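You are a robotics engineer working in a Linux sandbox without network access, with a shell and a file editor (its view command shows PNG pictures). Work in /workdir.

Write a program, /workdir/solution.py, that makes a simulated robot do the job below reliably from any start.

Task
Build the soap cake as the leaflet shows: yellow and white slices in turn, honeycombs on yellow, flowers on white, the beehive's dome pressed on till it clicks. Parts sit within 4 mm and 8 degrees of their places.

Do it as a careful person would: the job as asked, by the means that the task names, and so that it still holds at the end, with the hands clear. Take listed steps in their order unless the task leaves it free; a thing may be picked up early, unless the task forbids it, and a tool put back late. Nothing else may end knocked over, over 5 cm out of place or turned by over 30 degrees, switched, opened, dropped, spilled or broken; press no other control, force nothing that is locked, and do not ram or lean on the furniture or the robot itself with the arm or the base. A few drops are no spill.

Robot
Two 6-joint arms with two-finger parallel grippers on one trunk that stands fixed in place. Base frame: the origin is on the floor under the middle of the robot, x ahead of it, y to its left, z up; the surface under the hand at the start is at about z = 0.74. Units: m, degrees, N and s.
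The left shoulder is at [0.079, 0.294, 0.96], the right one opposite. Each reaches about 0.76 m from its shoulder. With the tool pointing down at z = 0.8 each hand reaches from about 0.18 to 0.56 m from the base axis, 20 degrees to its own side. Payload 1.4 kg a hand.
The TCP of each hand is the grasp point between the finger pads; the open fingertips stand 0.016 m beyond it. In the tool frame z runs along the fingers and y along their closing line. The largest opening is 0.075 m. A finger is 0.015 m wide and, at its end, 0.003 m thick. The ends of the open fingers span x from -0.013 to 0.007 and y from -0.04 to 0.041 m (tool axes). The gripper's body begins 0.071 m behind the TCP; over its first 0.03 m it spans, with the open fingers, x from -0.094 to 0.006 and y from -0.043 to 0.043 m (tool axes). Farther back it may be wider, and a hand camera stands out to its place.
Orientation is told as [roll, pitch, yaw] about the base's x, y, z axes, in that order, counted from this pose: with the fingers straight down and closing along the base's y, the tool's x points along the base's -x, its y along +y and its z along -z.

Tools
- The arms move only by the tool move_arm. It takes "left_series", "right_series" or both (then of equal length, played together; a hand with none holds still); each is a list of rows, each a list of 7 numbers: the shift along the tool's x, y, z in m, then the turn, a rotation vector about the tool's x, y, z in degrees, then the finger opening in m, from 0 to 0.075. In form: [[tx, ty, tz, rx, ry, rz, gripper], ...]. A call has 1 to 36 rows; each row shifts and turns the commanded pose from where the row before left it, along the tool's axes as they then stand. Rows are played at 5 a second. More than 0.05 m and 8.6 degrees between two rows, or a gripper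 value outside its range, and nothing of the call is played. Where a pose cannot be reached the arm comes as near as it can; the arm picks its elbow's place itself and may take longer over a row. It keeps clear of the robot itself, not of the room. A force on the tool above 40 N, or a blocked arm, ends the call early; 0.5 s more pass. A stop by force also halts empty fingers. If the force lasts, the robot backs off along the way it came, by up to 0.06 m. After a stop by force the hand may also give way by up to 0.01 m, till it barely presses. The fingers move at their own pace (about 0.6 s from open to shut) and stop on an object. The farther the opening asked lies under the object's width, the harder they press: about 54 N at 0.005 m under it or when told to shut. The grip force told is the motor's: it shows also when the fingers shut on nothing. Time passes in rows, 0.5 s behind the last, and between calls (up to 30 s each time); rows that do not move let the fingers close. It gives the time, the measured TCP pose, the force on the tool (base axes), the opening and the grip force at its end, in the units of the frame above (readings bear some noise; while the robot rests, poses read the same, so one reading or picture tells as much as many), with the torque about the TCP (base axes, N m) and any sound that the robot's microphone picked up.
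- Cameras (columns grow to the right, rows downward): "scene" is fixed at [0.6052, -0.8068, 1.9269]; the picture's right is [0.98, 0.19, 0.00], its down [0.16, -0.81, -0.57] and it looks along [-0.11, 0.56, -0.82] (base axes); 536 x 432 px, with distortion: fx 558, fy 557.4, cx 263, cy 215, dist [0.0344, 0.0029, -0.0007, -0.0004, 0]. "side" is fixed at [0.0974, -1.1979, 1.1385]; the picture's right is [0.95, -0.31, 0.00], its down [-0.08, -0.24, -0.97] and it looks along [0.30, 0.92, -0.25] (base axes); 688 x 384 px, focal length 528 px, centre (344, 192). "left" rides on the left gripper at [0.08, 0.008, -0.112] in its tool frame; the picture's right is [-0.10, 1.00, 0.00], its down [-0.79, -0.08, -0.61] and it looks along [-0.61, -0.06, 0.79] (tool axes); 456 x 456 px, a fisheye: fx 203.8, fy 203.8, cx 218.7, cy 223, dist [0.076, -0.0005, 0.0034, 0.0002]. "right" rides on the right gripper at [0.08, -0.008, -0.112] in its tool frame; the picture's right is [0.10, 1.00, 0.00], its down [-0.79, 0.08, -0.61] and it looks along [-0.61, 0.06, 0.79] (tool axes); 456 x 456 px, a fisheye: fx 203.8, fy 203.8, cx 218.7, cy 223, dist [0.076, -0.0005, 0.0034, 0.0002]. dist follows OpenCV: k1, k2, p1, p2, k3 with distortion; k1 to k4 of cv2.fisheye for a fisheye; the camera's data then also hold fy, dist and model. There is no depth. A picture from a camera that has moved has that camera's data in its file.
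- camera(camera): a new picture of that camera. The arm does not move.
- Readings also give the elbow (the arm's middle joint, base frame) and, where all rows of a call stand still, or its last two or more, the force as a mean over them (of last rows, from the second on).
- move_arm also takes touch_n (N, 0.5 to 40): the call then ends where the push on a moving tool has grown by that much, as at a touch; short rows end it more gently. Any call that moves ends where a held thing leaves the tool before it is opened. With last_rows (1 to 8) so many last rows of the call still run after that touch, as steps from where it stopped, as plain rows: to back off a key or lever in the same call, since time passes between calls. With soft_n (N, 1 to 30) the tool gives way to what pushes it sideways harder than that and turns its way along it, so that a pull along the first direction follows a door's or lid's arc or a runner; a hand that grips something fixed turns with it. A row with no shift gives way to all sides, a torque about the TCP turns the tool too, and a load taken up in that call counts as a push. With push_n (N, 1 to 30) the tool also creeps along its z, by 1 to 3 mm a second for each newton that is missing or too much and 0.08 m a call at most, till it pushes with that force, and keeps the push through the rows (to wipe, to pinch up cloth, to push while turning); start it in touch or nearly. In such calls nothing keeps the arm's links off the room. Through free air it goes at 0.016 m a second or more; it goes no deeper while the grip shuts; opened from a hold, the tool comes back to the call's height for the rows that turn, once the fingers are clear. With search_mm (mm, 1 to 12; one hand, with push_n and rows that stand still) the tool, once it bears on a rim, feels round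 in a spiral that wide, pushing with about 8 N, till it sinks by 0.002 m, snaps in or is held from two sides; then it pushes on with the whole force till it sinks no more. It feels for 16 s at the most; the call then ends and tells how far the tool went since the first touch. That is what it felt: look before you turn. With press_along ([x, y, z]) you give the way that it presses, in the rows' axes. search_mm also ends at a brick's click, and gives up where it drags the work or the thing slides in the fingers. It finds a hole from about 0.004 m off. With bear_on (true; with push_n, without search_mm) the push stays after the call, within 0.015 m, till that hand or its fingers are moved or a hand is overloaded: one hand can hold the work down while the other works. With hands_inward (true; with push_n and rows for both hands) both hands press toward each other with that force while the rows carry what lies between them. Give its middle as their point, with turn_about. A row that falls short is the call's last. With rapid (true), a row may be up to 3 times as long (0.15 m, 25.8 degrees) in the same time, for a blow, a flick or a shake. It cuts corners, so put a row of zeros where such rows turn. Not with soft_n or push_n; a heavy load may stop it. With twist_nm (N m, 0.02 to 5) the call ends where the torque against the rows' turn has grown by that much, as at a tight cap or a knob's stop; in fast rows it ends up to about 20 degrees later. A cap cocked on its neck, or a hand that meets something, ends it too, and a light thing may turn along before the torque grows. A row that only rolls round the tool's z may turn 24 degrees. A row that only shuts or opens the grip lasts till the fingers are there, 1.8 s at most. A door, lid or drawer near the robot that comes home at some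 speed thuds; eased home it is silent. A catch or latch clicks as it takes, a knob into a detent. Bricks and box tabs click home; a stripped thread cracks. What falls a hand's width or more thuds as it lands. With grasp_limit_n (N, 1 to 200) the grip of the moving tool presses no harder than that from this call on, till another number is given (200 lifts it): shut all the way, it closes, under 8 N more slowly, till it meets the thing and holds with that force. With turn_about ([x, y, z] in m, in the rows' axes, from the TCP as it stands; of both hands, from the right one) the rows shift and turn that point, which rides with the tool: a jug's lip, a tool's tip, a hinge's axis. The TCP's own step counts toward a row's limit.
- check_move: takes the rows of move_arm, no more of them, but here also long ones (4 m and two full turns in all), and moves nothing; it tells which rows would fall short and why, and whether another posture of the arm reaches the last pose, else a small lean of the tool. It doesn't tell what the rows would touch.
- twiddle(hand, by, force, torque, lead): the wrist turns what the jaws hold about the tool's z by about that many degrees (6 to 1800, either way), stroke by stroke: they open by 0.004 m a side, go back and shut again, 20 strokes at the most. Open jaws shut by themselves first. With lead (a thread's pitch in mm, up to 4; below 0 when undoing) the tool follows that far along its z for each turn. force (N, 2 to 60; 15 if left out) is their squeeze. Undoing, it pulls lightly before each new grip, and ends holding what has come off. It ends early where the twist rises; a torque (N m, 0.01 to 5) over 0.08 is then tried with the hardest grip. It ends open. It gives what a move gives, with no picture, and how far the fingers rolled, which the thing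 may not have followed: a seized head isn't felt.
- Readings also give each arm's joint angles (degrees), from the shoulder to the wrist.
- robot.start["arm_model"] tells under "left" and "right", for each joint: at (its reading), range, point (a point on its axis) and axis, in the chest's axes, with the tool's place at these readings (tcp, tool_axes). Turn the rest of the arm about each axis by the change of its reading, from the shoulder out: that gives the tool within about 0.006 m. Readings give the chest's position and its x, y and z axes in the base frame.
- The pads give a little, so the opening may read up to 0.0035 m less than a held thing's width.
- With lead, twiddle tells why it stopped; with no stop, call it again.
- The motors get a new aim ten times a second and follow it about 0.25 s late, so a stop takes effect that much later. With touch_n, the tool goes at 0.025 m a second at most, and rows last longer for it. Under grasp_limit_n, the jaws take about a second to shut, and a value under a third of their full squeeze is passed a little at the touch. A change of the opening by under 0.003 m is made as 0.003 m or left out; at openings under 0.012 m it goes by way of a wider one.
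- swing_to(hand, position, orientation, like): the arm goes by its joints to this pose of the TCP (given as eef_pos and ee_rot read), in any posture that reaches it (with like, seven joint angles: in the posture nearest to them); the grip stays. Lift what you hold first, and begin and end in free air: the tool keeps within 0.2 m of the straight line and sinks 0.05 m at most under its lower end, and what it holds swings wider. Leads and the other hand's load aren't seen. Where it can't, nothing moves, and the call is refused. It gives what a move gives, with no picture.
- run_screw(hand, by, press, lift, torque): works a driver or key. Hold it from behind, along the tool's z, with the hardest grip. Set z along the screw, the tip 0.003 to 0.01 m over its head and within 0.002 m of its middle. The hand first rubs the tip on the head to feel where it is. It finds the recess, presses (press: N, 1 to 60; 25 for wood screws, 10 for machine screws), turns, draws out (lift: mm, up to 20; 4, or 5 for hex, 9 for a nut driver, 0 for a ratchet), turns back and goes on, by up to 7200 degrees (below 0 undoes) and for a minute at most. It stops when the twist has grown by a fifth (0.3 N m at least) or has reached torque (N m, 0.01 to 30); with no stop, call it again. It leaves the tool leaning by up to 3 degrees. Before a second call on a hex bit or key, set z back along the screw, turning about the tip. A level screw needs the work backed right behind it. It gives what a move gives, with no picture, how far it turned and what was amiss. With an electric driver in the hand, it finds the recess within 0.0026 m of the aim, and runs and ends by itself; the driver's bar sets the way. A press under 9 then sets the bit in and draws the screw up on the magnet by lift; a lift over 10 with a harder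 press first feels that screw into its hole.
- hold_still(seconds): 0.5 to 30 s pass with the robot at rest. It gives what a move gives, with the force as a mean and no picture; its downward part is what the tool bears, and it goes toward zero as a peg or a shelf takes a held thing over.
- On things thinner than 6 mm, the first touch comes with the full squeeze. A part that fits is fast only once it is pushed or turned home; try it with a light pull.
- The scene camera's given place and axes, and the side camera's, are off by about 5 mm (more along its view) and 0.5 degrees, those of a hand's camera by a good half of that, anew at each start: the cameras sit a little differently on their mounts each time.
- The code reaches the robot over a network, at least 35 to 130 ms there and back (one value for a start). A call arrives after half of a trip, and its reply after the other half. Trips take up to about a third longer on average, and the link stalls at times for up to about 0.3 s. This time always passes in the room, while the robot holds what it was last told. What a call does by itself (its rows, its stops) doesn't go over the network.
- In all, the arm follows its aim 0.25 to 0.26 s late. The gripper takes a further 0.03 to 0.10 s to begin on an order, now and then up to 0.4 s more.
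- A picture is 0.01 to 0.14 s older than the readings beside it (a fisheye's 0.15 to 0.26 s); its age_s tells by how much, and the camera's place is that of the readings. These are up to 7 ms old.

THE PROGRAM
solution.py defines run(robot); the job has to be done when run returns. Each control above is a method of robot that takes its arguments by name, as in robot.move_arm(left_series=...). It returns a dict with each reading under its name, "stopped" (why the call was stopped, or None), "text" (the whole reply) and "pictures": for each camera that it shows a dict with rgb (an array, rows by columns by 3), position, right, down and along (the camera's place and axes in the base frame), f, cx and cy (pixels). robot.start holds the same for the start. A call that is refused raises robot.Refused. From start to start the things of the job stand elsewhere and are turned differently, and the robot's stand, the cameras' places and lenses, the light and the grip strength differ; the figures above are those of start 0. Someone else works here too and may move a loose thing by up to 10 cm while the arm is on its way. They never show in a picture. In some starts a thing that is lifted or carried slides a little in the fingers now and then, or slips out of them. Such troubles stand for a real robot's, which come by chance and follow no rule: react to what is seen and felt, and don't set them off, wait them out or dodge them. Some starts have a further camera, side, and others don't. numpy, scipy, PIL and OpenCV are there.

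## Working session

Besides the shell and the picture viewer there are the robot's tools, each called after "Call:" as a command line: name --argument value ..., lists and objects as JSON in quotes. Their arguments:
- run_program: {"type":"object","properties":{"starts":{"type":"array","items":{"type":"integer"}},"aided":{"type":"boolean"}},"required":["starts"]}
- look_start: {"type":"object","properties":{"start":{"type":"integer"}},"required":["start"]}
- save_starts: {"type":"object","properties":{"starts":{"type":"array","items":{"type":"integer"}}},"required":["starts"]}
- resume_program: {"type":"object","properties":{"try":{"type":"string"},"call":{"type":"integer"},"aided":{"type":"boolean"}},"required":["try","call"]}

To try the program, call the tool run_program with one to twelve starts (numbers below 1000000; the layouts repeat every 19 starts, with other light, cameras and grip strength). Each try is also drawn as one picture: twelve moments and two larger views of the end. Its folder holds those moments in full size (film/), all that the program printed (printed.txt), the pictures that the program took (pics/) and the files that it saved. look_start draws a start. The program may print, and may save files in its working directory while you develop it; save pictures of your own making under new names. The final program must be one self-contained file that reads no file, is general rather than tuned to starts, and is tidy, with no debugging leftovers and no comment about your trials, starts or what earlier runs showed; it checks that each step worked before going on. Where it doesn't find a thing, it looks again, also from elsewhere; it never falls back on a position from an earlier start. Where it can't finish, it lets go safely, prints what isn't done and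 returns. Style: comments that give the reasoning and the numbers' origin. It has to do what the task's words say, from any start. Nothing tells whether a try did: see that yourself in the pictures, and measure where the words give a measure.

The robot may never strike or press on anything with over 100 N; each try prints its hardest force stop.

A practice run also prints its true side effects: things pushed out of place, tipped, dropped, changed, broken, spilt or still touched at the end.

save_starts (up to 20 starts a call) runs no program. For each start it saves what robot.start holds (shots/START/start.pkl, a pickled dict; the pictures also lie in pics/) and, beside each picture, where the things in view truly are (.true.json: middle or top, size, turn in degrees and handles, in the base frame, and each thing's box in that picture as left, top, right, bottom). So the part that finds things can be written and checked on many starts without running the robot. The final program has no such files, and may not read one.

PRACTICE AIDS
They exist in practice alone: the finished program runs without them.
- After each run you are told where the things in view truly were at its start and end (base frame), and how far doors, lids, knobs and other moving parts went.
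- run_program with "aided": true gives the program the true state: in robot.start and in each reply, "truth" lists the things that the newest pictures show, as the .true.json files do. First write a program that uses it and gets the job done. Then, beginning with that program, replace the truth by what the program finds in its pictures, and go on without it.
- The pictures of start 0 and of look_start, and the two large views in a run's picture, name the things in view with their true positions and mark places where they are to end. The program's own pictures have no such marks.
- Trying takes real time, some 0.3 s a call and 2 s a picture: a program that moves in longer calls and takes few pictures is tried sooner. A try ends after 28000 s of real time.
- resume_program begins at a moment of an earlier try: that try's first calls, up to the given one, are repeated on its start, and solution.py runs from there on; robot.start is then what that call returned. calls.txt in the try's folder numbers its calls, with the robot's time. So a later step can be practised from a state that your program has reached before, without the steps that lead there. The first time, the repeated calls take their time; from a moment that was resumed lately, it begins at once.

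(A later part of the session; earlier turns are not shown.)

View /workdir/v/m0.png

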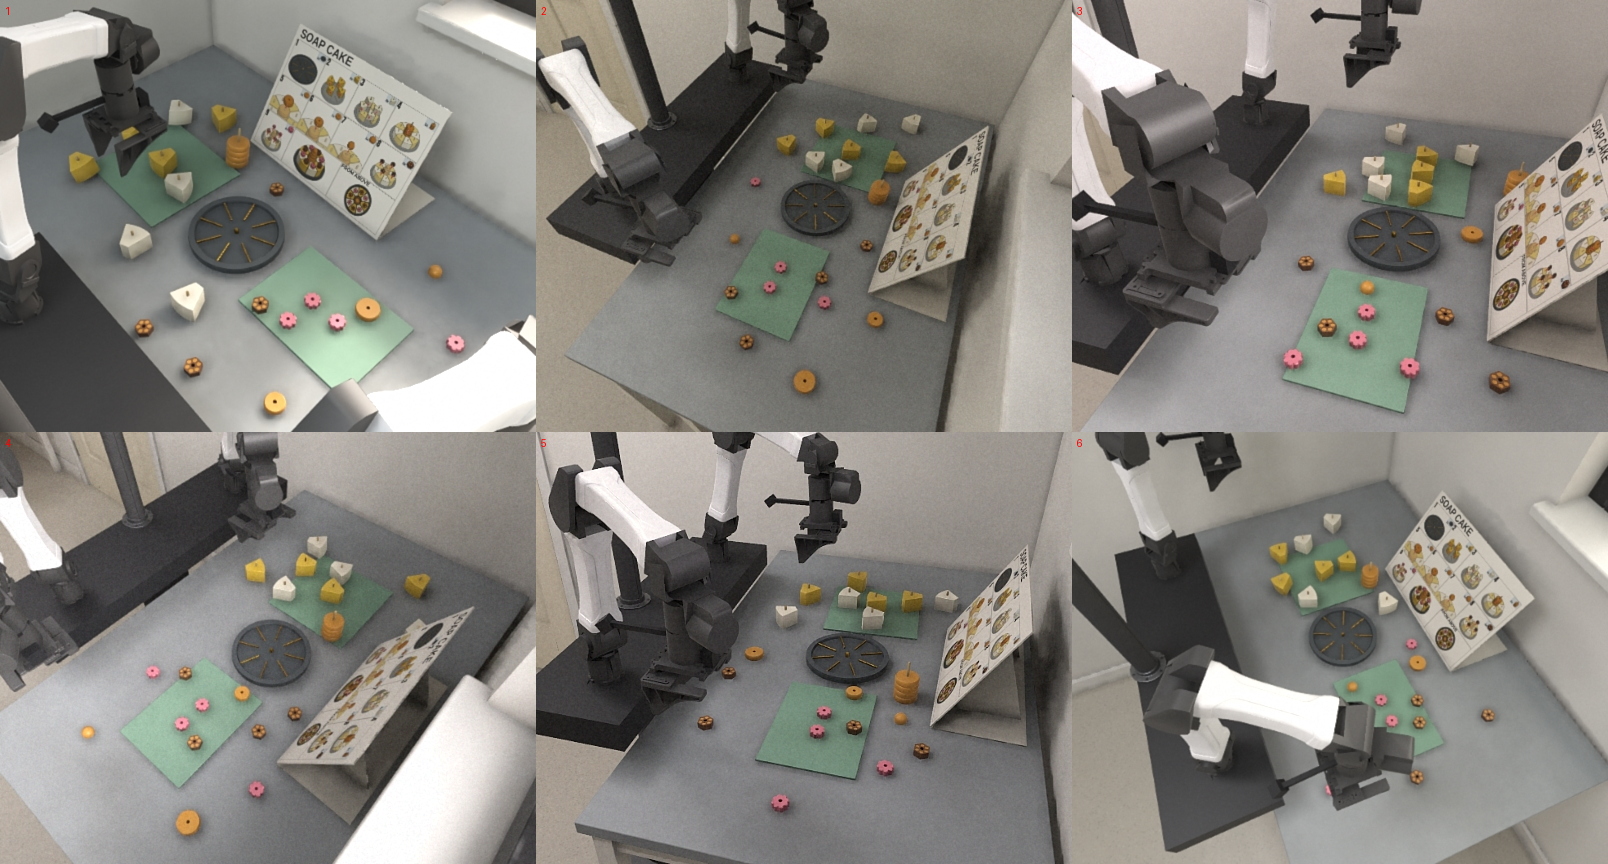

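View /workdir/v/m1.png

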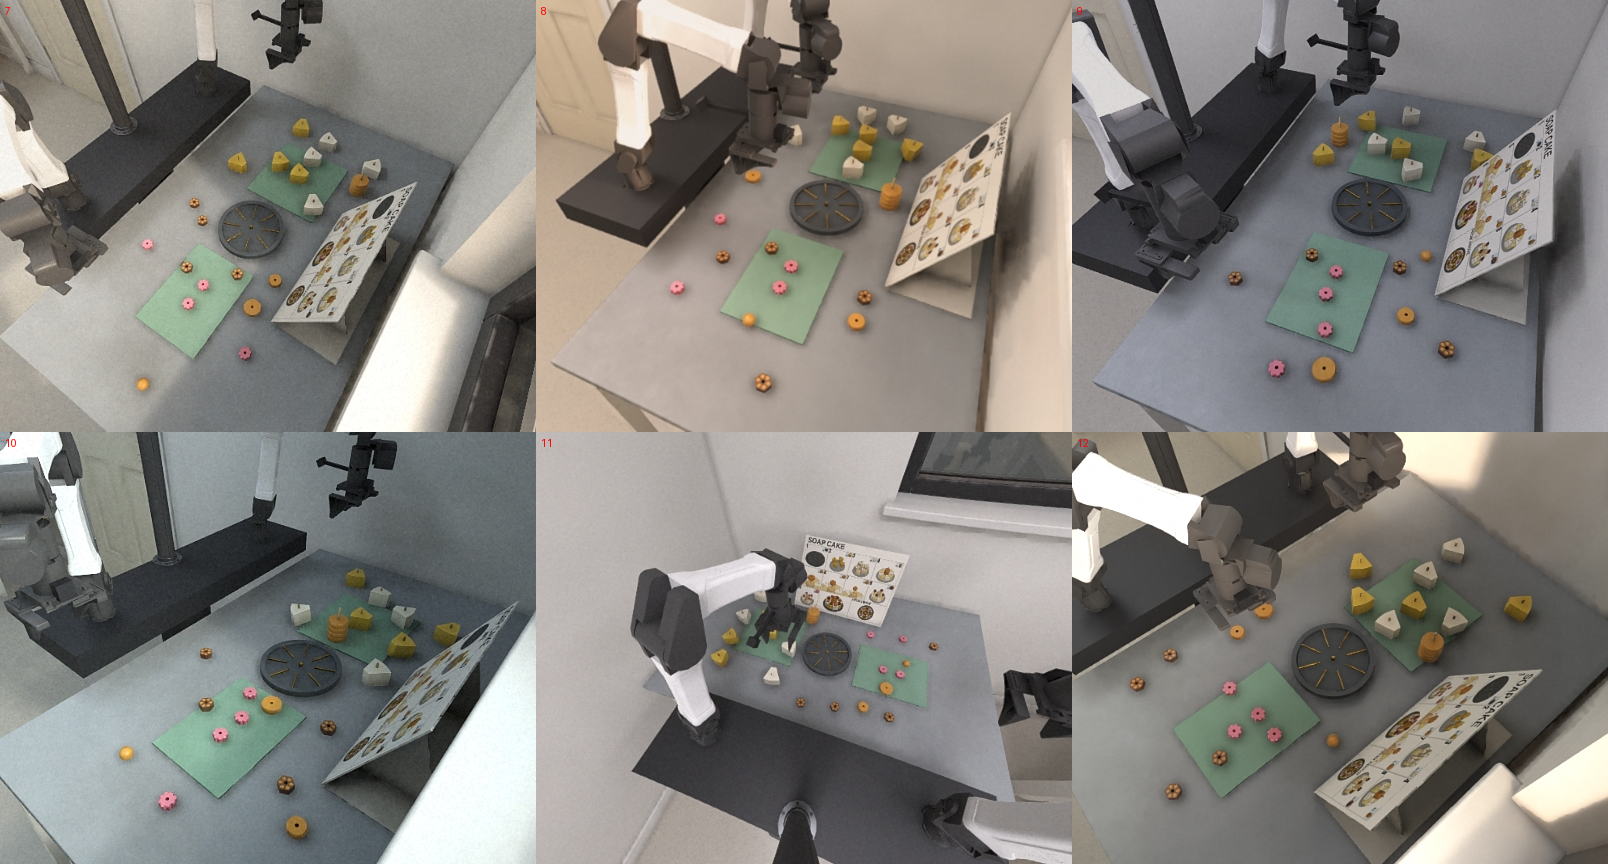

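View /workdir/v/m2.png

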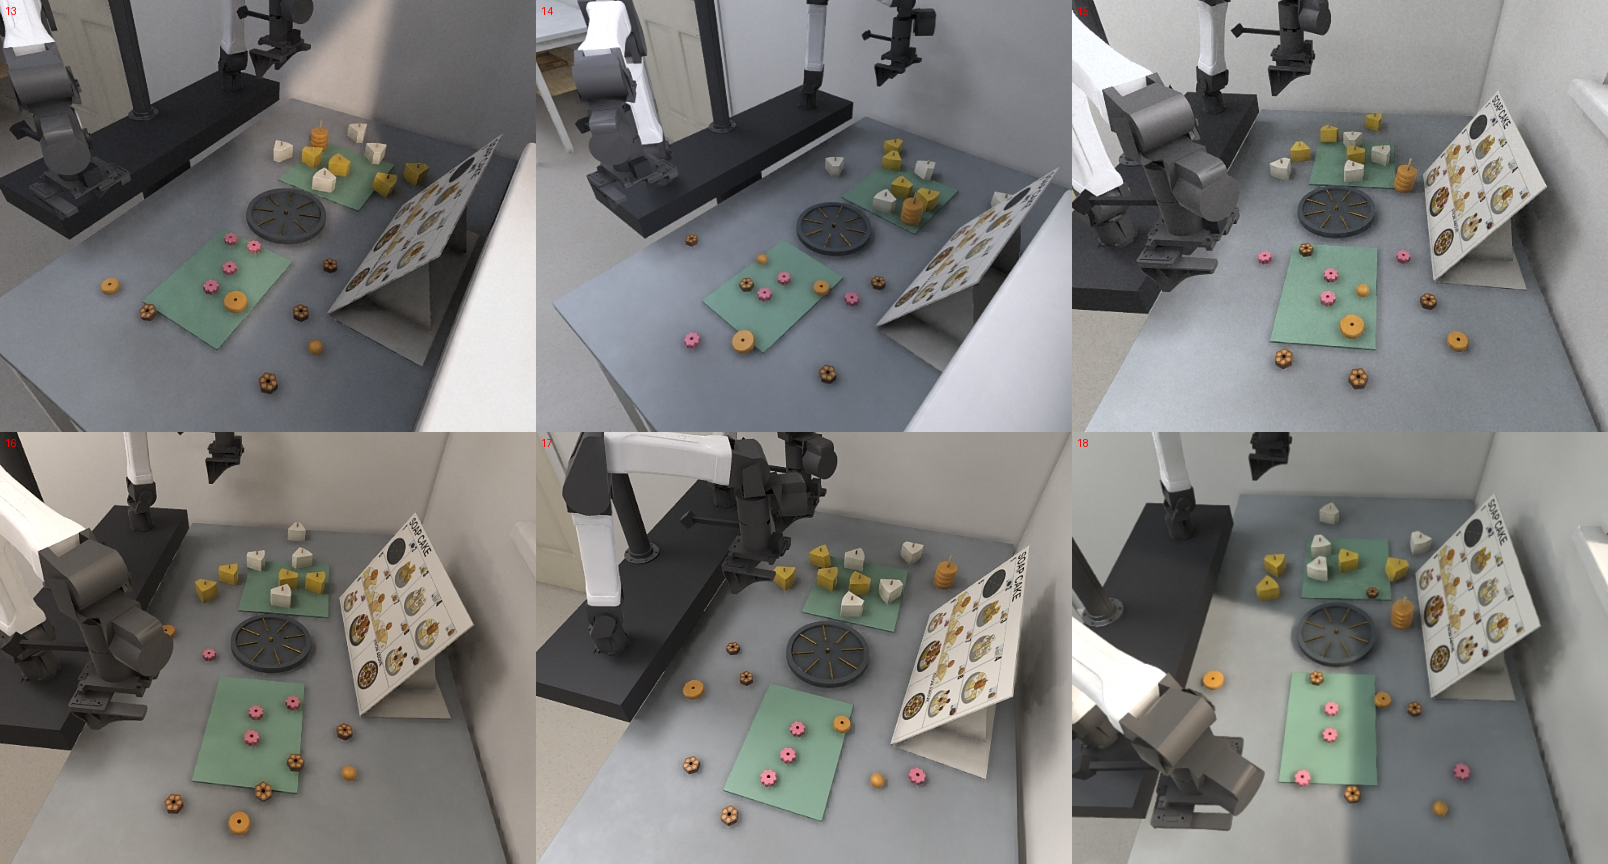

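```bash
cd /workdir; cat > tab.py <<'E'
import json,glob,pickle,collections
import numpy as np
allt=collections.defaultdict(list)
for i in range(19):
    T={}
    for f in glob.glob(f'shots/{i}/pics/*.true.json'):
        for t in json.load(open(f))['things']:
            T[(t['name'],tuple(t['centre']))]=t
    d=pickle.load(open(f'shots/{i}/start.pkl','rb'))
    print(i,len(T),list(d['pictures']),d['left_eef_pos'],d['right_eef_pos'],d['chest position'])
    for k in sorted(T):
        t=T[k]; allt[t['name']].append(t['centre']+[t['yaw'],t['tilt']]+t['size'])
        if t['name']=='cake plate' or t['tilt']>2: print('    ',t['name'],t['centre'],t['yaw'],t['tilt'],t['foot_top_z'])
for n,v in allt.items():
    v=np.array(v); print(n,len(v),v.min(0),v.max(0))
E
python3 tab.py
```

```text
0 16 ['scene', 'right', 'left', 'side'] [0.3379, 0.2052, 0.9602] [0.2849, -0.4236, 0.9941] [0.0, -0.0, 0.9601]
     cake plate [0.49, 0.055, 0.752] -90.0 0 [0.74, 0.765]
     soap honeycomb [0.583, -0.192, 0.753] 177.0 21 [0.74, 0.765]
1 16 ['scene', 'right', 'left', 'side'] [0.3231, 0.4106, 0.9601] [0.3141, -0.347, 0.9588] [0.0, 0.0002, 0.96]
     cake plate [0.49, 0.255, 0.752] -90.0 0 [0.74, 0.765]
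     goat milk soap slice [0.638, 0.654, 0.771] -109.0 13 [0.736, 0.806]
     turmeric soap slice [0.351, 0.643, 0.77] -95.0 10 [0.736, 0.804]
     turmeric soap slice [0.498, 0.656, 0.773] 40.0 10 [0.739, 0.808]
2 16 ['scene', 'right', 'left', 'side'] [0.301, 0.1434, 1.0109] [0.2769, -0.4323, 0.9586] [0.0, -0.0001, 0.96]
     cake plate [0.49, -0.045, 0.752] -90.0 0 [0.74, 0.765]
     goat milk soap slice [0.514, 0.364, 0.771] 61.0 7 [0.739, 0.802]
     soap honeycomb [0.594, -0.258, 0.751] 167.0 15 [0.739, 0.763]
     turmeric soap slice [0.654, 0.218, 0.771] -64.0 7 [0.74, 0.803]
3 16 ['scene', 'right', 'left', 'side'] [0.3329, 0.2849, 1.0171] [0.289, -0.4135, 0.9865] [-0.0, 0.0, 0.9603]
     cake plate [0.49, 0.055, 0.752] -90.0 0 [0.74, 0.765]
     goat milk soap slice [0.623, 0.449, 0.772] -123.0 11 [0.738, 0.807]
4 16 ['scene', 'right', 'left', 'side'] [0.3229, 0.0917, 0.9604] [0.2561, -0.4697, 0.9602] [-0.0, 0.0001, 0.9599]
     cake plate [0.508, -0.049, 0.752] -90.0 0 [0.74, 0.765]
     goat milk soap slice [0.36, 0.337, 0.771] 15.0 7 [0.739, 0.802]
5 16 ['scene', 'right', 'left', 'side'] [0.3466, 0.1936, 0.9599] [0.2727, -0.4454, 0.9598] [-0.0, 0.0, 0.96]
     cake plate [0.49, 0.055, 0.752] -90.0 0 [0.74, 0.765]
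6 16 ['scene', 'right', 'left', 'side'] [0.255, 0.4636, 1.0094] [0.2641, -0.4575, 0.9593] [0.0003, 0.0001, 0.9601]
     cake plate [0.472, -0.041, 0.752] -92.0 0 [0.74, 0.765]
     goat milk soap slice [0.489, 0.349, 0.772] -38.0 13 [0.736, 0.808]
     turmeric soap slice [0.37, 0.209, 0.772] -158.0 9 [0.739, 0.804]
7 16 ['scene', 'right', 'left', 'side'] [0.2561, 0.4633, 0.9595] [0.2621, -0.4584, 0.9586] [0.0001, 0.0002, 0.96]
     cake plate [0.49, -0.045, 0.752] -90.0 0 [0.74, 0.765]
8 16 ['scene', 'right', 'left', 'side'] [0.3232, 0.0907, 0.9603] [0.3297, -0.2184, 0.9599] [0.0001, 0.0001, 0.96]
     cake plate [0.49, -0.095, 0.752] -90.0 0 [0.74, 0.765]
     turmeric soap slice [0.653, 0.229, 0.771] 95.0 8 [0.739, 0.803]
9 16 ['scene', 'right', 'left', 'side'] [0.3481, 0.1897, 0.9604] [0.2824, -0.4276, 0.9823] [0.0, 0.0, 0.9601]
     cake plate [0.492, 0.011, 0.752] -90.0 0 [0.74, 0.765]
     turmeric soap slice [0.376, 0.373, 0.772] -97.0 10 [0.74, 0.805]
10 16 ['scene', 'right', 'left', 'side'] [0.2701, 0.4467, 0.958] [0.2481, -0.4746, 1.0106] [0.0002, -0.0001, 0.9601]
     cake plate [0.49, -0.045, 0.752] -90.0 0 [0.74, 0.765]
     goat milk soap slice [0.361, 0.131, 0.771] -139.0 8 [0.739, 0.802]
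     goat milk soap slice [0.495, 0.358, 0.771] 177.0 8 [0.74, 0.803]
     turmeric soap slice [0.65, 0.168, 0.772] 65.0 7 [0.739, 0.804]
11 16 ['scene', 'right', 'left', 'side'] [0.3439, 0.1972, 0.96] [0.291, -0.4154, 0.9935] [-0.0, -0.0001, 0.9599]
     cake plate [0.49, 0.055, 0.752] -90.0 0 [0.74, 0.765]
     goat milk soap slice [0.547, 0.459, 0.771] 39.0 7 [0.739, 0.804]
     turmeric soap slice [0.426, 0.462, 0.771] -43.0 8 [0.738, 0.804]
12 16 ['scene', 'right', 'left', 'side'] [0.3069, 0.2488, 1.0294] [0.3228, -0.0861, 0.9606] [-0.0001, 0.0, 0.96]
     cake plate [0.49, 0.055, 0.752] -90.0 0 [0.74, 0.765]
13 16 ['scene', 'right', 'left', 'side'] [0.2924, 0.161, 1.02] [0.2757, -0.4391, 0.9597] [0.0001, -0.0, 0.9602]
     cake plate [0.49, -0.045, 0.752] -90.0 0 [0.74, 0.765]
     soap honeycomb [0.421, -0.455, 0.75] 85.0 11 [0.74, 0.761]
     turmeric soap slice [0.652, 0.202, 0.771] 7.0 9 [0.739, 0.803]
14 16 ['scene', 'right', 'left', 'side'] [0.2607, 0.4608, 0.9595] [0.2614, -0.4643, 1.003] [-0.0001, 0.0001, 0.9601]
     cake plate [0.459, -0.05, 0.752] -90.0 0 [0.74, 0.765]
     goat milk soap slice [0.52, 0.345, 0.773] 132.0 10 [0.739, 0.807]
15 16 ['scene', 'right', 'left', 'side'] [0.307, 0.1313, 1.0131] [0.2678, -0.4558, 0.9598] [0.0, 0.0001, 0.96]
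     cake plate [0.477, -0.042, 0.752] -89.0 0 [0.74, 0.765]
     turmeric soap slice [0.421, 0.345, 0.773] 165.0 10 [0.739, 0.806]
16 16 ['scene', 'right', 'left', 'side'] [0.2466, 0.4793, 0.96] [0.2699, -0.4419, 0.9579] [-0.0001, -0.0, 0.96]
     cake plate [0.491, -0.045, 0.752] -92.0 0 [0.74, 0.765]
     soap honeycomb [0.523, -0.448, 0.751] -21.0 15 [0.739, 0.763]
17 16 ['scene', 'right', 'left', 'side'] [0.3131, 0.1224, 0.9599] [0.3029, -0.1406, 0.9828] [-0.0001, -0.0002, 0.96]
     cake plate [0.49, -0.095, 0.752] -90.0 0 [0.74, 0.765]
     turmeric soap slice [0.38, 0.247, 0.773] 140.0 10 [0.739, 0.807]
18 16 ['scene', 'right', 'left', 'side'] [0.2516, 0.469, 0.9595] [0.2664, -0.4522, 0.9569] [0.0, -0.0001, 0.9602]
     cake plate [0.488, 0.05, 0.752] -88.0 0 [0.74, 0.765]
     turmeric soap slice [0.655, 0.284, 0.771] -161.0 8 [0.739, 0.803]
cake plate 19 [ 4.59e-01 -9.50e-02  7.52e-01 -9.20e+01  0.00e+00  2.04e-01  2.04e-01
  2.50e-02] [ 5.08e-01  2.55e-01  7.52e-01 -8.80e+01  0.00e+00  2.04e-01  2.04e-01
  2.50e-02]
goat milk soap slice 76 [ 2.83e-01  1.40e-02  7.67e-01 -1.78e+02  0.00e+00  5.50e-02  6.10e-02
  5.50e-02] [7.66e-01 6.54e-01 7.73e-01 1.79e+02 1.30e+01 5.50e-02 6.10e-02 5.50e-02]
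soap flower 57 [ 2.00e-01 -5.17e-01  7.47e-01 -1.67e+02  0.00e+00  3.20e-02  3.20e-02
  1.40e-02] [7.57e-01 2.70e-02 7.53e-01 1.80e+02 0.00e+00 3.20e-02 3.20e-02 1.40e-02]
soap honeycomb 76 [ 2.07e-01 -5.92e-01  7.47e-01 -1.76e+02  0.00e+00  3.40e-02  2.90e-02
  1.40e-02] [7.58e-01 2.96e-01 7.53e-01 1.77e+02 2.10e+01 3.40e-02 2.90e-02 1.40e-02]
turmeric soap slice 76 [ 2.80e-01  1.35e-01  7.67e-01 -1.77e+02  0.00e+00  5.50e-02  6.10e-02
  5.50e-02] [7.55e-01 6.56e-01 7.73e-01 1.80e+02 1.00e+01 5.50e-02 6.10e-02 5.50e-02]
```

```bash
cd /workdir; mkdir -p dev; cat > dev/base0.py <<'E'
import numpy as np, pickle, time
from scipy.spatial.transform import Rotation as Rot
R0=np.diag([-1.,1,-1])
def rpy2R(rpy): return Rot.from_euler('xyz',rpy,degrees=True).as_matrix()@R0
def R2rpy(R): return Rot.from_matrix(R@R0.T).as_euler('xyz',degrees=True)
LOG=[]
class Arm:
    def __init__(s,robot,side):
        s.r=robot; s.side=side; s.last=robot.start
        s.p=np.array(robot.start[side+'_eef_pos']); s.R=rpy2R(robot.start[side+'_ee_rot']); s.g=0.075
    def meas(s):
        return np.array(s.last[s.side+'_eef_pos']), rpy2R(s.last[s.side+'_ee_rot'])
    def rows(s,p,R,g,step=0.04,ang=8.):
        p=np.array(p,float)
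        rv=Rot.from_matrix(s.R.T@R).as_rotvec()
        n=int(max(1,np.ceil(np.linalg.norm(p-s.p)/step),np.ceil(np.degrees(np.linalg.norm(rv))/ang)))
        out=[];Rk=s.R
        for k in range(n):
            out.append(list(Rk.T@(p-s.p)/n)+list(np.degrees(rv)/n)+[g])
            Rk=Rk@Rot.from_rotvec(rv/n).as_matrix()
        return [[float(x) for x in r] for r in out]
    def go(s,p=None,R=None,g=None,step=0.04,ang=8.,wait=0,tag='',**kw):
        p=s.p if p is None else np.array(p,float); R=s.R if R is None else R; g=s.g if g is None else g
        rows=s.rows(p,R,g,step,ang)+[[0,0,0,0,0,0,g]]*wait
        t=time.time()
        for i in range(0,len(rows),36):
            s.last=s.r.move_arm(**{s.side+'_series':rows[i:i+36]},**kw)
        s.p,s.R,s.g=p,R,g
        m,Rm=s.meas()
        print(tag,s.side,'cmd',np.round(p,4),'err mm',np.round((m-p)*1e3,1),'rot err',np.round(Rot.from_matrix(Rm@R.T).as_rotvec(degrees=True),1),'F',s.last[s.side+'_ft_force'],'w',s.last[s.side+'_width'],s.last['stopped'],list(s.last['pictures']),'%.1fs'%(time.time()-t))
        LOG.append(dict(tag=tag,side=s.side,p=p,R=R,rep={k:v for k,v in s.last.items()}))
        return s.last
    def pic(s,tag='',cam=None):
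        r=s.r.camera(camera=cam or s.side)
        LOG.append(dict(tag=tag,side=s.side,p=s.p,R=s.R,rep=dict(r)))
        return r
def save(): pickle.dump(LOG,open('log.pkl','wb'))
E
cat dev/base0.py > solution.py; cat >> solution.py <<'E'
def run(robot):
    L=Arm(robot,'left'); R=Arm(robot,'right')
    print([a for a in dir(robot) if not a.startswith('__')])
    r=L.go([0.34,0.2,1.0],rpy2R([0,0,0]))
    print(r['text'])
    print(r.keys())
    r=L.pic('a'); print(r['text']); print(r.keys())
    L.go([0.45,0.15,1.0],rpy2R([0,-50,0]),wait=2); L.pic('l0')
    L.go([0.62,0.1,0.98],rpy2R([0,-55,0]),wait=2); L.pic('l1')
    save()
E
```

```text
(no output)
```

Call:
run_program --starts '[0]' --aided true

```text
start 0: the program ran to its end; ended at 6 s after 6 calls; force stops 0; side effects: none; picture: runs/002_start0/film.png
truly, at the start (base frame, m): cake plate middle [0.49, 0.055, 0.752], turned -90.0 degrees; soap honeycomb middle [0.369, -0.378, 0.747], turned 26.0 degrees; goat milk soap slice middle [0.425, 0.302, 0.773], turned 138.0 degrees; soap flower middle [0.2, 0.022, 0.747], turned 180.0 degrees; turmeric soap slice middle [0.625, 0.317, 0.773], turned 94.0 degrees; turmeric soap slice middle [0.295, 0.207, 0.767], turned -101.0 degrees; soap honeycomb middle [0.5, -0.304, 0.753], turned -151.0 degrees; goat milk soap slice middle [0.648, 0.105, 0.767], turned 174.0 degrees; goat milk soap slice middle [0.551, 0.428, 0.773], turned 71.0 degrees; turmeric soap slice middle [0.514, 0.31, 0.773], turned 180.0 degrees; soap honeycomb middle [0.528, 0.193, 0.753], turned 134.0 degrees; goat milk soap slice middle [0.486, 0.526, 0.767], turned -73.0 degrees; soap flower middle [0.407, -0.125, 0.753], turned -24.0 degrees; soap flower middle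 [0.48, -0.235, 0.753], turned -96.0 degrees; turmeric soap slice middle [0.755, 0.43, 0.767], turned -114.0 degrees; soap honeycomb middle [0.583, -0.192, 0.753], turned 177.0 degrees
truly, at the end (base frame, m): cake plate middle [0.49, 0.055, 0.752], turned -90.0 degrees; soap honeycomb middle [0.369, -0.378, 0.747], turned 26.0 degrees; goat milk soap slice middle [0.425, 0.302, 0.773], turned 138.0 degrees; soap flower middle [0.2, 0.022, 0.747], turned 180.0 degrees; turmeric soap slice middle [0.625, 0.317, 0.773], turned 94.0 degrees; turmeric soap slice middle [0.295, 0.207, 0.767], turned -101.0 degrees; soap honeycomb middle [0.5, -0.304, 0.753], turned -151.0 degrees; goat milk soap slice middle [0.648, 0.105, 0.767], turned 174.0 degrees; goat milk soap slice middle [0.551, 0.428, 0.773], turned 71.0 degrees; turmeric soap slice middle [0.514, 0.31, 0.773], turned 180.0 degrees; soap honeycomb middle [0.528, 0.193, 0.753], turned 134.0 degrees; goat milk soap slice middle [0.486, 0.526, 0.767], turned -73.0 degrees; soap flower middle [0.407, -0.125, 0.753], turned -24.0 degrees; soap flower middle [0.48, -0.235, 0.753], turned -96.0 degrees; turmeric soap slice middle [0.755, 0.43, 0.767], turned -114.0 degrees; soap honeycomb middle [0.583, -0.192, 0.753], turned 177.0 degrees
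['Refused', '_answer', '_n', 'start']
 left cmd [0.34 0.2  1.  ] err mm [ 3.7  0.  -1.2] rot err [-0.7 -1.4 -0.6] F [-2.5, 2.6, -0.9] w 0.075 None [] 0.7s
time_s: 1.0
left_eef_pos: [0.3437, 0.2, 0.9988]
left_ee_rot: [-0.7, -1.4, -0.6]
left_ft_force: [-2.5, 2.6, -0.9]
left_wrist_torque: [-0.04, -0.02, -0.04]
left_width: 0.075
left_finger_force: 0.0
left_joint angles: [16.9, 14.3, 0.0, 83.9, 80.2, 89.7, 16.3]
left_elbow: [0.141, 0.2751, 1.216]
right_eef_pos: [0.285, -0.4237, 0.9941]
right_ee_rot: [-0.4, 0.4, -0.6]
right_ft_force: [0.5, 0.1, 0.0]
right_wrist_torque: [-0.01, 0.01, -0.04]
right_width: 0.075
right_finger_force: 0.1
right_joint angles: [-24.5, 5.5, 0.0, 95.7, 79.0, 90.5, -23.9]
right_elbow: [0.1009, -0.3189, 1.223]
left joints allow a turn about the tool's z of: [140.0, -100.0]
chest position: [0.0, -0.0, 0.9601]
chest axes: [[1.0, 0.0, 0.0], [0.0, 1.0, 0.0], [0.0, 0.0, 1.0]]
dict_keys(['stopped', 'text', 'time_s', 'left_eef_pos', 'left_ee_rot', 'left_ft_force', 'left_wrist_torque', 'left_width', 'left_finger_force', 'left_joint angles', 'left_elbow', 'right_eef_pos', 'right_ee_rot', 'right_ft_force', 'right_wrist_torque', 'right_width', 'right_finger_force', 'right_joint angles', 'right_elbow', "left joints allow a turn about the tool's z of", 'chest position', 'chest axes', 'truth', 'pictures'])
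taken
dict_keys(['stopped', 'text', 'taken', 'truth', 'pictures'])
 left cmd [0.45 0.15 1.  ] err mm [-2.3 -0.1 -1.1] rot err [-0.4  1.  -0.2] F [2.1, -1.4, 0.8] w 0.075 None [] 1.7s
 left cmd [0.62 0.1  0.98] err mm [1.7 1.5 3.6] rot err [-0.5 -0.7  0.5] F [-5.3, 2.1, -1.6] w 0.075 None [] 1.6s
```

```bash
cd /workdir; ls -R runs/002_start0; cat runs/002_start0/calls.txt; python3 -c "
from PIL import Image
import glob
f=sorted(glob.glob('runs/002_start0/pics/*left.png')); print(f)
M=Image.new('RGB',(912*2,912))
for i,g in enumerate(f[-2:]): M.paste(Image.open(g).resize((912,912),Image.BICUBIC),(912*i,0))
M.save('v/a.png')"
```

```text
runs/002_start0:
calls.txt
film
film.png
log.pkl
pics
printed.txt
solution.py

runs/002_start0/film:
00_0s.png
01_0s.png
02_0s.png
03_6s.png
04_6s.png
05_6s.png
06_6s.png
07_6s.png
08_6s.png
09_6s.png
10_6s.png
11_6s.png

runs/002_start0/pics:
000_left.json
000_left.png
000_right.json
000_right.png
000_scene.json
000_scene.png
000_side.json
000_side.png
002_left.json
002_left.png
004_left.json
004_left.png
007_left.json
007_left.png
1 1.0 s move_arm
2 1.1 s camera
3 3.6 s move_arm
4 3.7 s camera
5 5.7 s move_arm
6 5.8 s camera
['runs/002_start0/pics/000_left.png', 'runs/002_start0/pics/002_left.png', 'runs/002_start0/pics/004_left.png', 'runs/002_start0/pics/007_left.png']
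```

View /workdir/v/a.png

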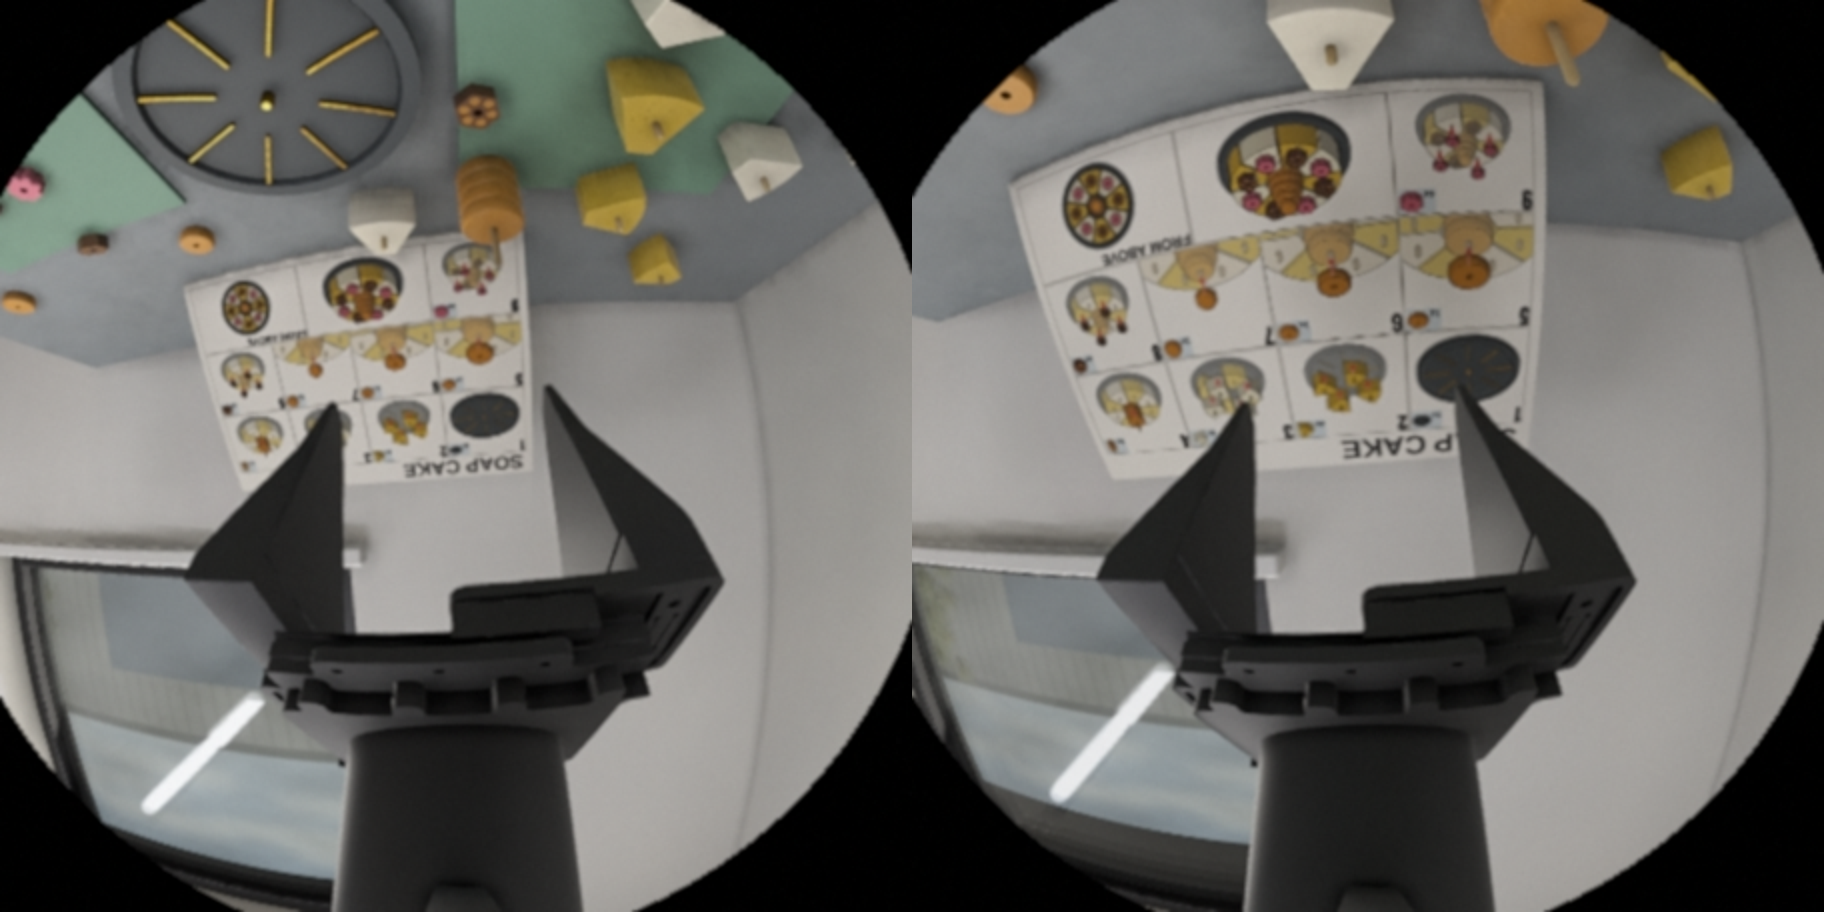

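```bash
cd /workdir; cat > dev/cam.py <<'E'
import numpy as np, cv2, pickle, json
from PIL import Image
class Cam:
    def __init__(s,p):
        s.rgb=p.get('rgb'); s.t=np.array(p['position'],float)
        R=np.array([p['right'],p['down'],p['along']],float).T
        u,_,v=np.linalg.svd(R); s.R=u@v
        s.f=np.array([p['f'],p.get('fy',p['f'])]); s.c=np.array([p['cx'],p['cy']],float)
        s.model=p.get('model','pin'); s.d=np.array(p.get('dist',[0]*5),float)
    def projc(s,X):
        X=np.asarray(X,float)
        if s.model=='fisheye':
            r=np.hypot(X[...,0],X[...,1])+1e-12; th=np.arctan2(r,X[...,2]); t2=th*th
            td=th*(1+t2*(s.d[0]+t2*(s.d[1]+t2*(s.d[2]+t2*s.d[3]))))
            return X[...,:2]*(td/r)[...,None]*s.f+s.c
        x=X[...,0]/X[...,2];y=X[...,1]/X[...,2];r2=x*x+y*y;d=s.d
        k=1+r2*(d[0]+r2*(d[1]+r2*d[4]))
        return np.stack([x*k+2*d[2]*x*y+d[3]*(r2+2*x*x),y*k+d[2]*(r2+2*y*y)+2*d[3]*x*y],-1)*s.f+s.c
    def proj(s,P): return s.projc((np.asarray(P,float)-s.t)@s.R)
    def rayc(s,uv):
        m=(np.asarray(uv,float)-s.c)/s.f
        if s.model=='fisheye':
            td=np.hypot(m[...,0],m[...,1])+1e-12; th=td.copy()
            for _ in range(12):
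                t2=th*th; th=td/(1+t2*(s.d[0]+t2*(s.d[1]+t2*(s.d[2]+t2*s.d[3]))))
            return np.concatenate([m*(np.sin(th)/td)[...,None],np.cos(th)[...,None]],-1)
        x=m.copy()
        for _ in range(10):
            X=np.concatenate([x,np.ones_like(x[...,:1])],-1); x=x+(m-(s.projc(X)-s.c)/s.f)
        X=np.concatenate([x,np.ones_like(x[...,:1])],-1)
        return X/np.linalg.norm(X,axis=-1,keepdims=True)
    def ray(s,uv): return s.rayc(uv)@s.R.T
    def onz(s,uv,z):
        d=s.ray(uv); return s.t+d*((z-s.t[2])/d[...,2])[...,None]
def tri(obs):
    A=np.zeros((3,3));b=np.zeros(3)
    for c,uv in obs:
        d=c.ray(uv);M=np.eye(3)-np.outer(d,d);A+=M;b+=M@c.t
    return np.linalg.solve(A,b)
def start(i): return pickle.load(open(f'/workdir/shots/{i}/start.pkl','rb'))
def load(path):
    p=json.load(open(path[:-4]+'.json')); p['rgb']=np.array(Image.open(path).convert('RGB')); return Cam(p)
def warp(c,O,ex,ey,n,m):
    u,v=np.meshgrid(np.arange(n),np.arange(m)); P=np.array(O)+u[...,None]*np.array(ex)+v[...,None]*np.array(ey)
    uv=c.proj(P).astype(np.float32); return cv2.remap(c.rgb,uv[...,0],uv[...,1],cv2.INTER_LANCZOS4)
def show(im,path='/workdir/v/a.png'): Image.fromarray(np.clip(im,0,255).astype(np.uint8)).save(path)
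E
cd dev; python3 -c "
from cam import *
d=start(0);s=Cam(d['pictures']['scene']);t=Cam(d['pictures']['side'])
S=lambda x,y:(s,[140+x/4,40+y/4]);T=lambda x,y:(t,[210+x/4,90+y/4])
print('TL',tri([S(1228,215),T(903,53)]));print('TR',tri([S(1262,812),T(1267,110)]));print('BR',tri([S(878,1012),T(1020,570)]))
print('spindle top',tri([S(778,407),T(620,297)]),'hive top',tri([S(775,445),T(620,345)]))
print('peg',tri([S(315,388),T(183,397)]),tri([S(313,403),T(183,411)]))
"

```

```text
TL [0.84864023 0.22741193 1.00681428]
TR [ 0.86595877 -0.18251587  1.00561145]
BR [ 0.71886997 -0.18913778  0.74829386]
spindle top [0.60811987 0.17819186 0.84623138] hive top [0.60922552 0.17764027 0.81105456]
peg [0.29788415 0.18179829 0.79703848] [0.29697904 0.17587168 0.78866176]
```

```bash
cd /workdir; cat dev/base0.py > solution.py; cat >> solution.py <<'E'
def run(robot):
    L=Arm(robot,'left'); R=Arm(robot,'right')
    L.go([0.3,0.4,1.05],rpy2R([0,0,0]))
    R.go([0.45,-0.25,1.0],rpy2R([0,-50,10]),wait=2)
    R.go([0.65,-0.11,0.93],rpy2R([0,-75,10]),wait=2); R.pic('l0')
    R.go([0.72,-0.10,0.90],rpy2R([0,-78,10]),wait=3); R.pic('l1')
    R.go([0.745,-0.10,0.89],rpy2R([0,-78,10]),wait=3); R.pic('l1')
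    R.go([0.745,-0.09,0.885],rpy2R([0,-80,10]),wait=3); R.pic('l1')
    R.go([0.745,0.03,0.90],rpy2R([0,-75,15]),wait=3); R.pic('l1')
    R.go([0.78,0.03,0.98],rpy2R([0,-75,15]),wait=3); R.pic('l1')
    R.go([0.78,-0.1,0.98],rpy2R([0,-75,15]),wait=3); R.pic('l1')
    R.go([0.74,0.1,1.04],rpy2R([0,-70,25]),wait=3); R.pic('l1')
    save()
E
```

```text
(no output)
```

Call:
run_program --starts '[0]'

```text
start 0: the program ran to its end; ended at 18 s after 18 calls; force stops 0; side effects: none; picture: runs/003_start0/film.png
truly, at the start (base frame, m): cake plate middle [0.49, 0.055, 0.752], turned -90.0 degrees; soap honeycomb middle [0.369, -0.378, 0.747], turned 26.0 degrees; goat milk soap slice middle [0.425, 0.302, 0.773], turned 138.0 degrees; soap flower middle [0.2, 0.022, 0.747], turned 180.0 degrees; turmeric soap slice middle [0.625, 0.317, 0.773], turned 94.0 degrees; turmeric soap slice middle [0.295, 0.207, 0.767], turned -101.0 degrees; soap honeycomb middle [0.5, -0.304, 0.753], turned -151.0 degrees; goat milk soap slice middle [0.648, 0.105, 0.767], turned 174.0 degrees; goat milk soap slice middle [0.551, 0.428, 0.773], turned 71.0 degrees; turmeric soap slice middle [0.514, 0.31, 0.773], turned 180.0 degrees; soap honeycomb middle [0.528, 0.193, 0.753], turned 134.0 degrees; goat milk soap slice middle [0.486, 0.526, 0.767], turned -73.0 degrees; soap flower middle [0.407, -0.125, 0.753], turned -24.0 degrees; soap flower middle [0.48, -0.235, 0.753], turned -96.0 degrees; turmeric soap slice middle [0.755, 0.43, 0.767], turned -114.0 degrees; soap honeycomb middle [0.583, -0.192, 0.753], turned 177.0 degrees
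truly, at the end (base frame, m): cake plate middle [0.49, 0.055, 0.752], turned -90.0 degrees; soap honeycomb middle [0.369, -0.378, 0.747], turned 26.0 degrees; goat milk soap slice middle [0.425, 0.302, 0.773], turned 138.0 degrees; soap flower middle [0.2, 0.022, 0.747], turned 180.0 degrees; turmeric soap slice middle [0.625, 0.317, 0.773], turned 94.0 degrees; turmeric soap slice middle [0.295, 0.207, 0.767], turned -101.0 degrees; soap honeycomb middle [0.5, -0.304, 0.753], turned -151.0 degrees; goat milk soap slice middle [0.648, 0.105, 0.767], turned 174.0 degrees; goat milk soap slice middle [0.551, 0.428, 0.773], turned 71.0 degrees; turmeric soap slice middle [0.514, 0.31, 0.773], turned 180.0 degrees; soap honeycomb middle [0.528, 0.193, 0.753], turned 134.0 degrees; goat milk soap slice middle [0.486, 0.526, 0.767], turned -73.0 degrees; soap flower middle [0.407, -0.125, 0.753], turned -24.0 degrees; soap flower middle [0.48, -0.235, 0.753], turned -96.0 degrees; turmeric soap slice middle [0.755, 0.43, 0.767], turned -114.0 degrees; soap honeycomb middle [0.583, -0.192, 0.753], turned 177.0 degrees
 left cmd [0.3  0.4  1.05] err mm [  8.1 -32.5 -17.9] rot err [ 0.2 -0.4  0.6] F [1.2, 1.6, 0.2] w 0.075 None [] 1.2s
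 right cmd [ 0.45 -0.25  1.  ] err mm [-2.7  0.2  0.9] rot err [-0.   0.8  0.8] F [2.6, -0.2, 1.6] w 0.075 None [] 1.7s
 right cmd [ 0.65 -0.11  0.93] err mm [-2.8 -0.2 -1.7] rot err [-0.3  0.7  0.5] F [-3.9, -1.2, 1.7] w 0.075 None [] 1.6s
 right cmd [ 0.72 -0.1   0.9 ] err mm [-1.5  2.   3.7] rot err [ 0.6 -0.4 -0.4] F [-4.8, -1.4, 1.2] w 0.075 None [] 1.0s
 right cmd [ 0.745 -0.1    0.89 ] err mm [-2.   1.9  4.8] rot err [ 0.7 -0.7 -0.5] F [-5.9, -1.7, 2.1] w 0.075 None [] 0.9s
 right cmd [ 0.745 -0.09   0.885] err mm [-3.1  0.7  0.2] rot err [0.5 0.8 0.1] F [-2.7, -1.5, 1.8] w 0.075 None [] 0.9s
 right cmd [0.745 0.03  0.9  ] err mm [-0.7 -8.1 10.5] rot err [ 0.8 -2.6  0.4] F [-3.2, -2.2, 0.0] w 0.075 None [] 1.1s
 right cmd [0.78 0.03 0.98] err mm [-37.3  -9.8 -72.3] rot err [ 0.1 -1.3  0.1] F [-2.2, -1.0, 0.9] w 0.075 None [] 0.6s
 right cmd [ 0.78 -0.1   0.98] err mm [-37.5 -12.5 -85. ] rot err [ 0.1  0.9 -1. ] F [6.8, 2.4, -1.4] w 0.075 None [] 1.3s
 right cmd [0.74 0.1  1.04] err mm [-24.6 -49.9 -77.8] rot err [ 1.7 -3.9 -1.7] F [-1.5, -1.2, 0.2] w 0.075 None [] 1.0s
```

```bash
cd /workdir; python3 -c "
from PIL import Image
import glob
f=sorted(glob.glob('runs/003_start0/pics/*right.png')); print(f)
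M=Image.new('RGB',(912*2,550*2))
for i,g in enumerate([f[3],f[4],f[5],f[7]]): M.paste(Image.open(g).crop((0,0,456,275)).rotate(180).resize((912,550),Image.BICUBIC),(912*(i%2),550*(i//2)))
M.save('v/a.png')"
```

```text
['runs/003_start0/pics/000_right.png', 'runs/003_start0/pics/005_right.png', 'runs/003_start0/pics/007_right.png', 'runs/003_start0/pics/009_right.png', 'runs/003_start0/pics/011_right.png', 'runs/003_start0/pics/014_right.png', 'runs/003_start0/pics/016_right.png', 'runs/003_start0/pics/018_right.png', 'runs/003_start0/pics/020_right.png']
```

View /workdir/v/a.png

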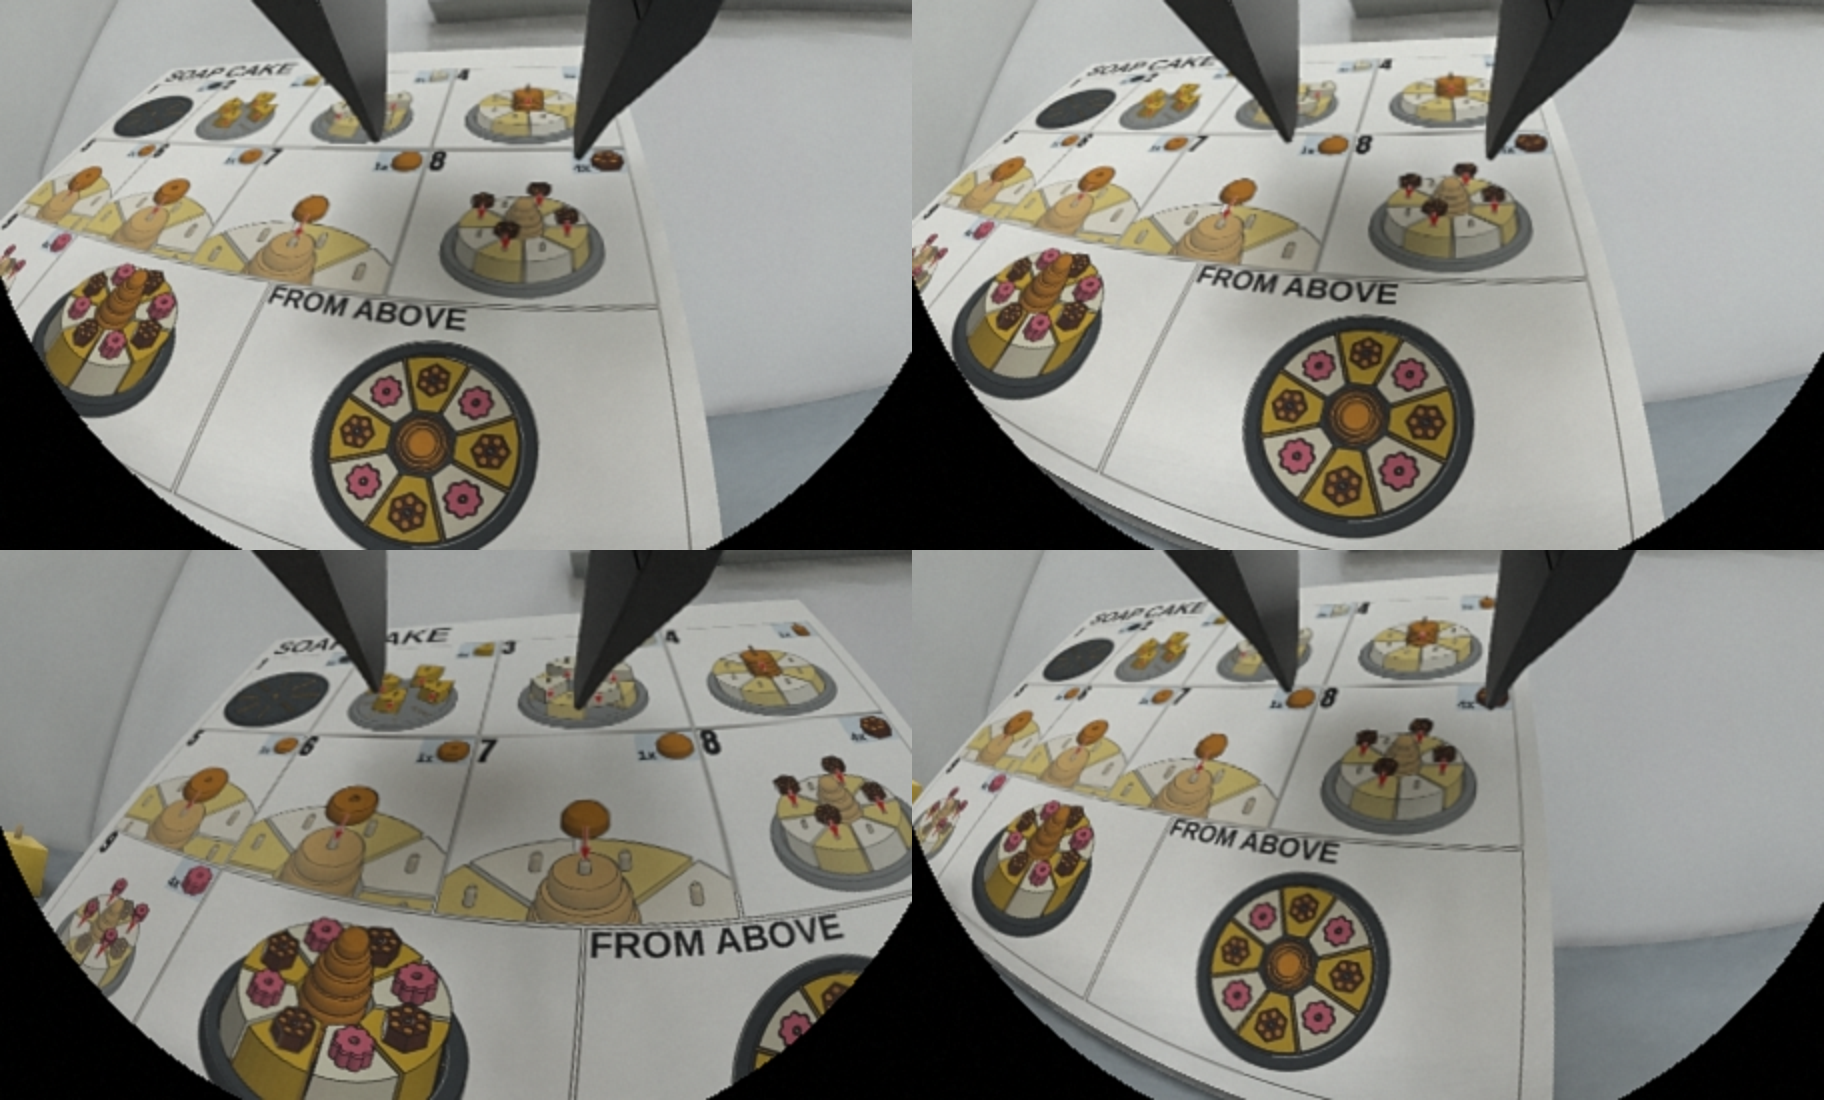

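```bash
cd /workdir/dev; python3 -c "
from cam import *
c=load('../runs/003_start0/pics/011_right.png')
# panel corners in shown picture -> px
P=lambda x,y:np.array([455-((x-912)/2-0.25),274-(y/2-.25)])
TL=P(1198,266);TR=P(1585,280);BL=P(1103,470)
ey=np.array([0.14,0,0.26]);ey/=np.linalg.norm(ey);ex=np.array([0,-1.,0]);n=np.cross(ex,ey)
O=np.array([0.72,0,0.745])
def hit(uv):
    d=c.ray(uv);return c.t+d*((O-c.t)@n)/(d@n)
a,b,e=hit(TL),hit(TR),hit(BL);print(a,b,e)
ex=(b-a)/np.linalg.norm(b-a);ed=e-a;ed/=np.linalg.norm(ed);print(ex@ed)
m=hit(P(1353,414));s=0.00009
im=warp(c,m-ex*s*500-ed*s*500,ex*s,ed*s,1000,1000)
d=start(0);s_=Cam(d['pictures']['scene'])
im2=warp(s_,[0.49+.125,0.055+.125,0.752],[0,-.0005,0],[-.0005,0,0],500,500)
s_=Cam(start(12)['pictures']['scene'])
im3=warp(s_,[0.49+.125,0.055+.125,0.752],[0,-.0005,0],[-.0005,0,0],500,500)
show(np.hstack([im,np.vstack([im2,im3])]))
"

```

```text
[ 0.76572285 -0.01249137  0.82991386] [ 0.76879698 -0.15868827  0.83562297] [ 0.72685991 -0.01586707  0.75773983]
-0.0031652864631056075
```

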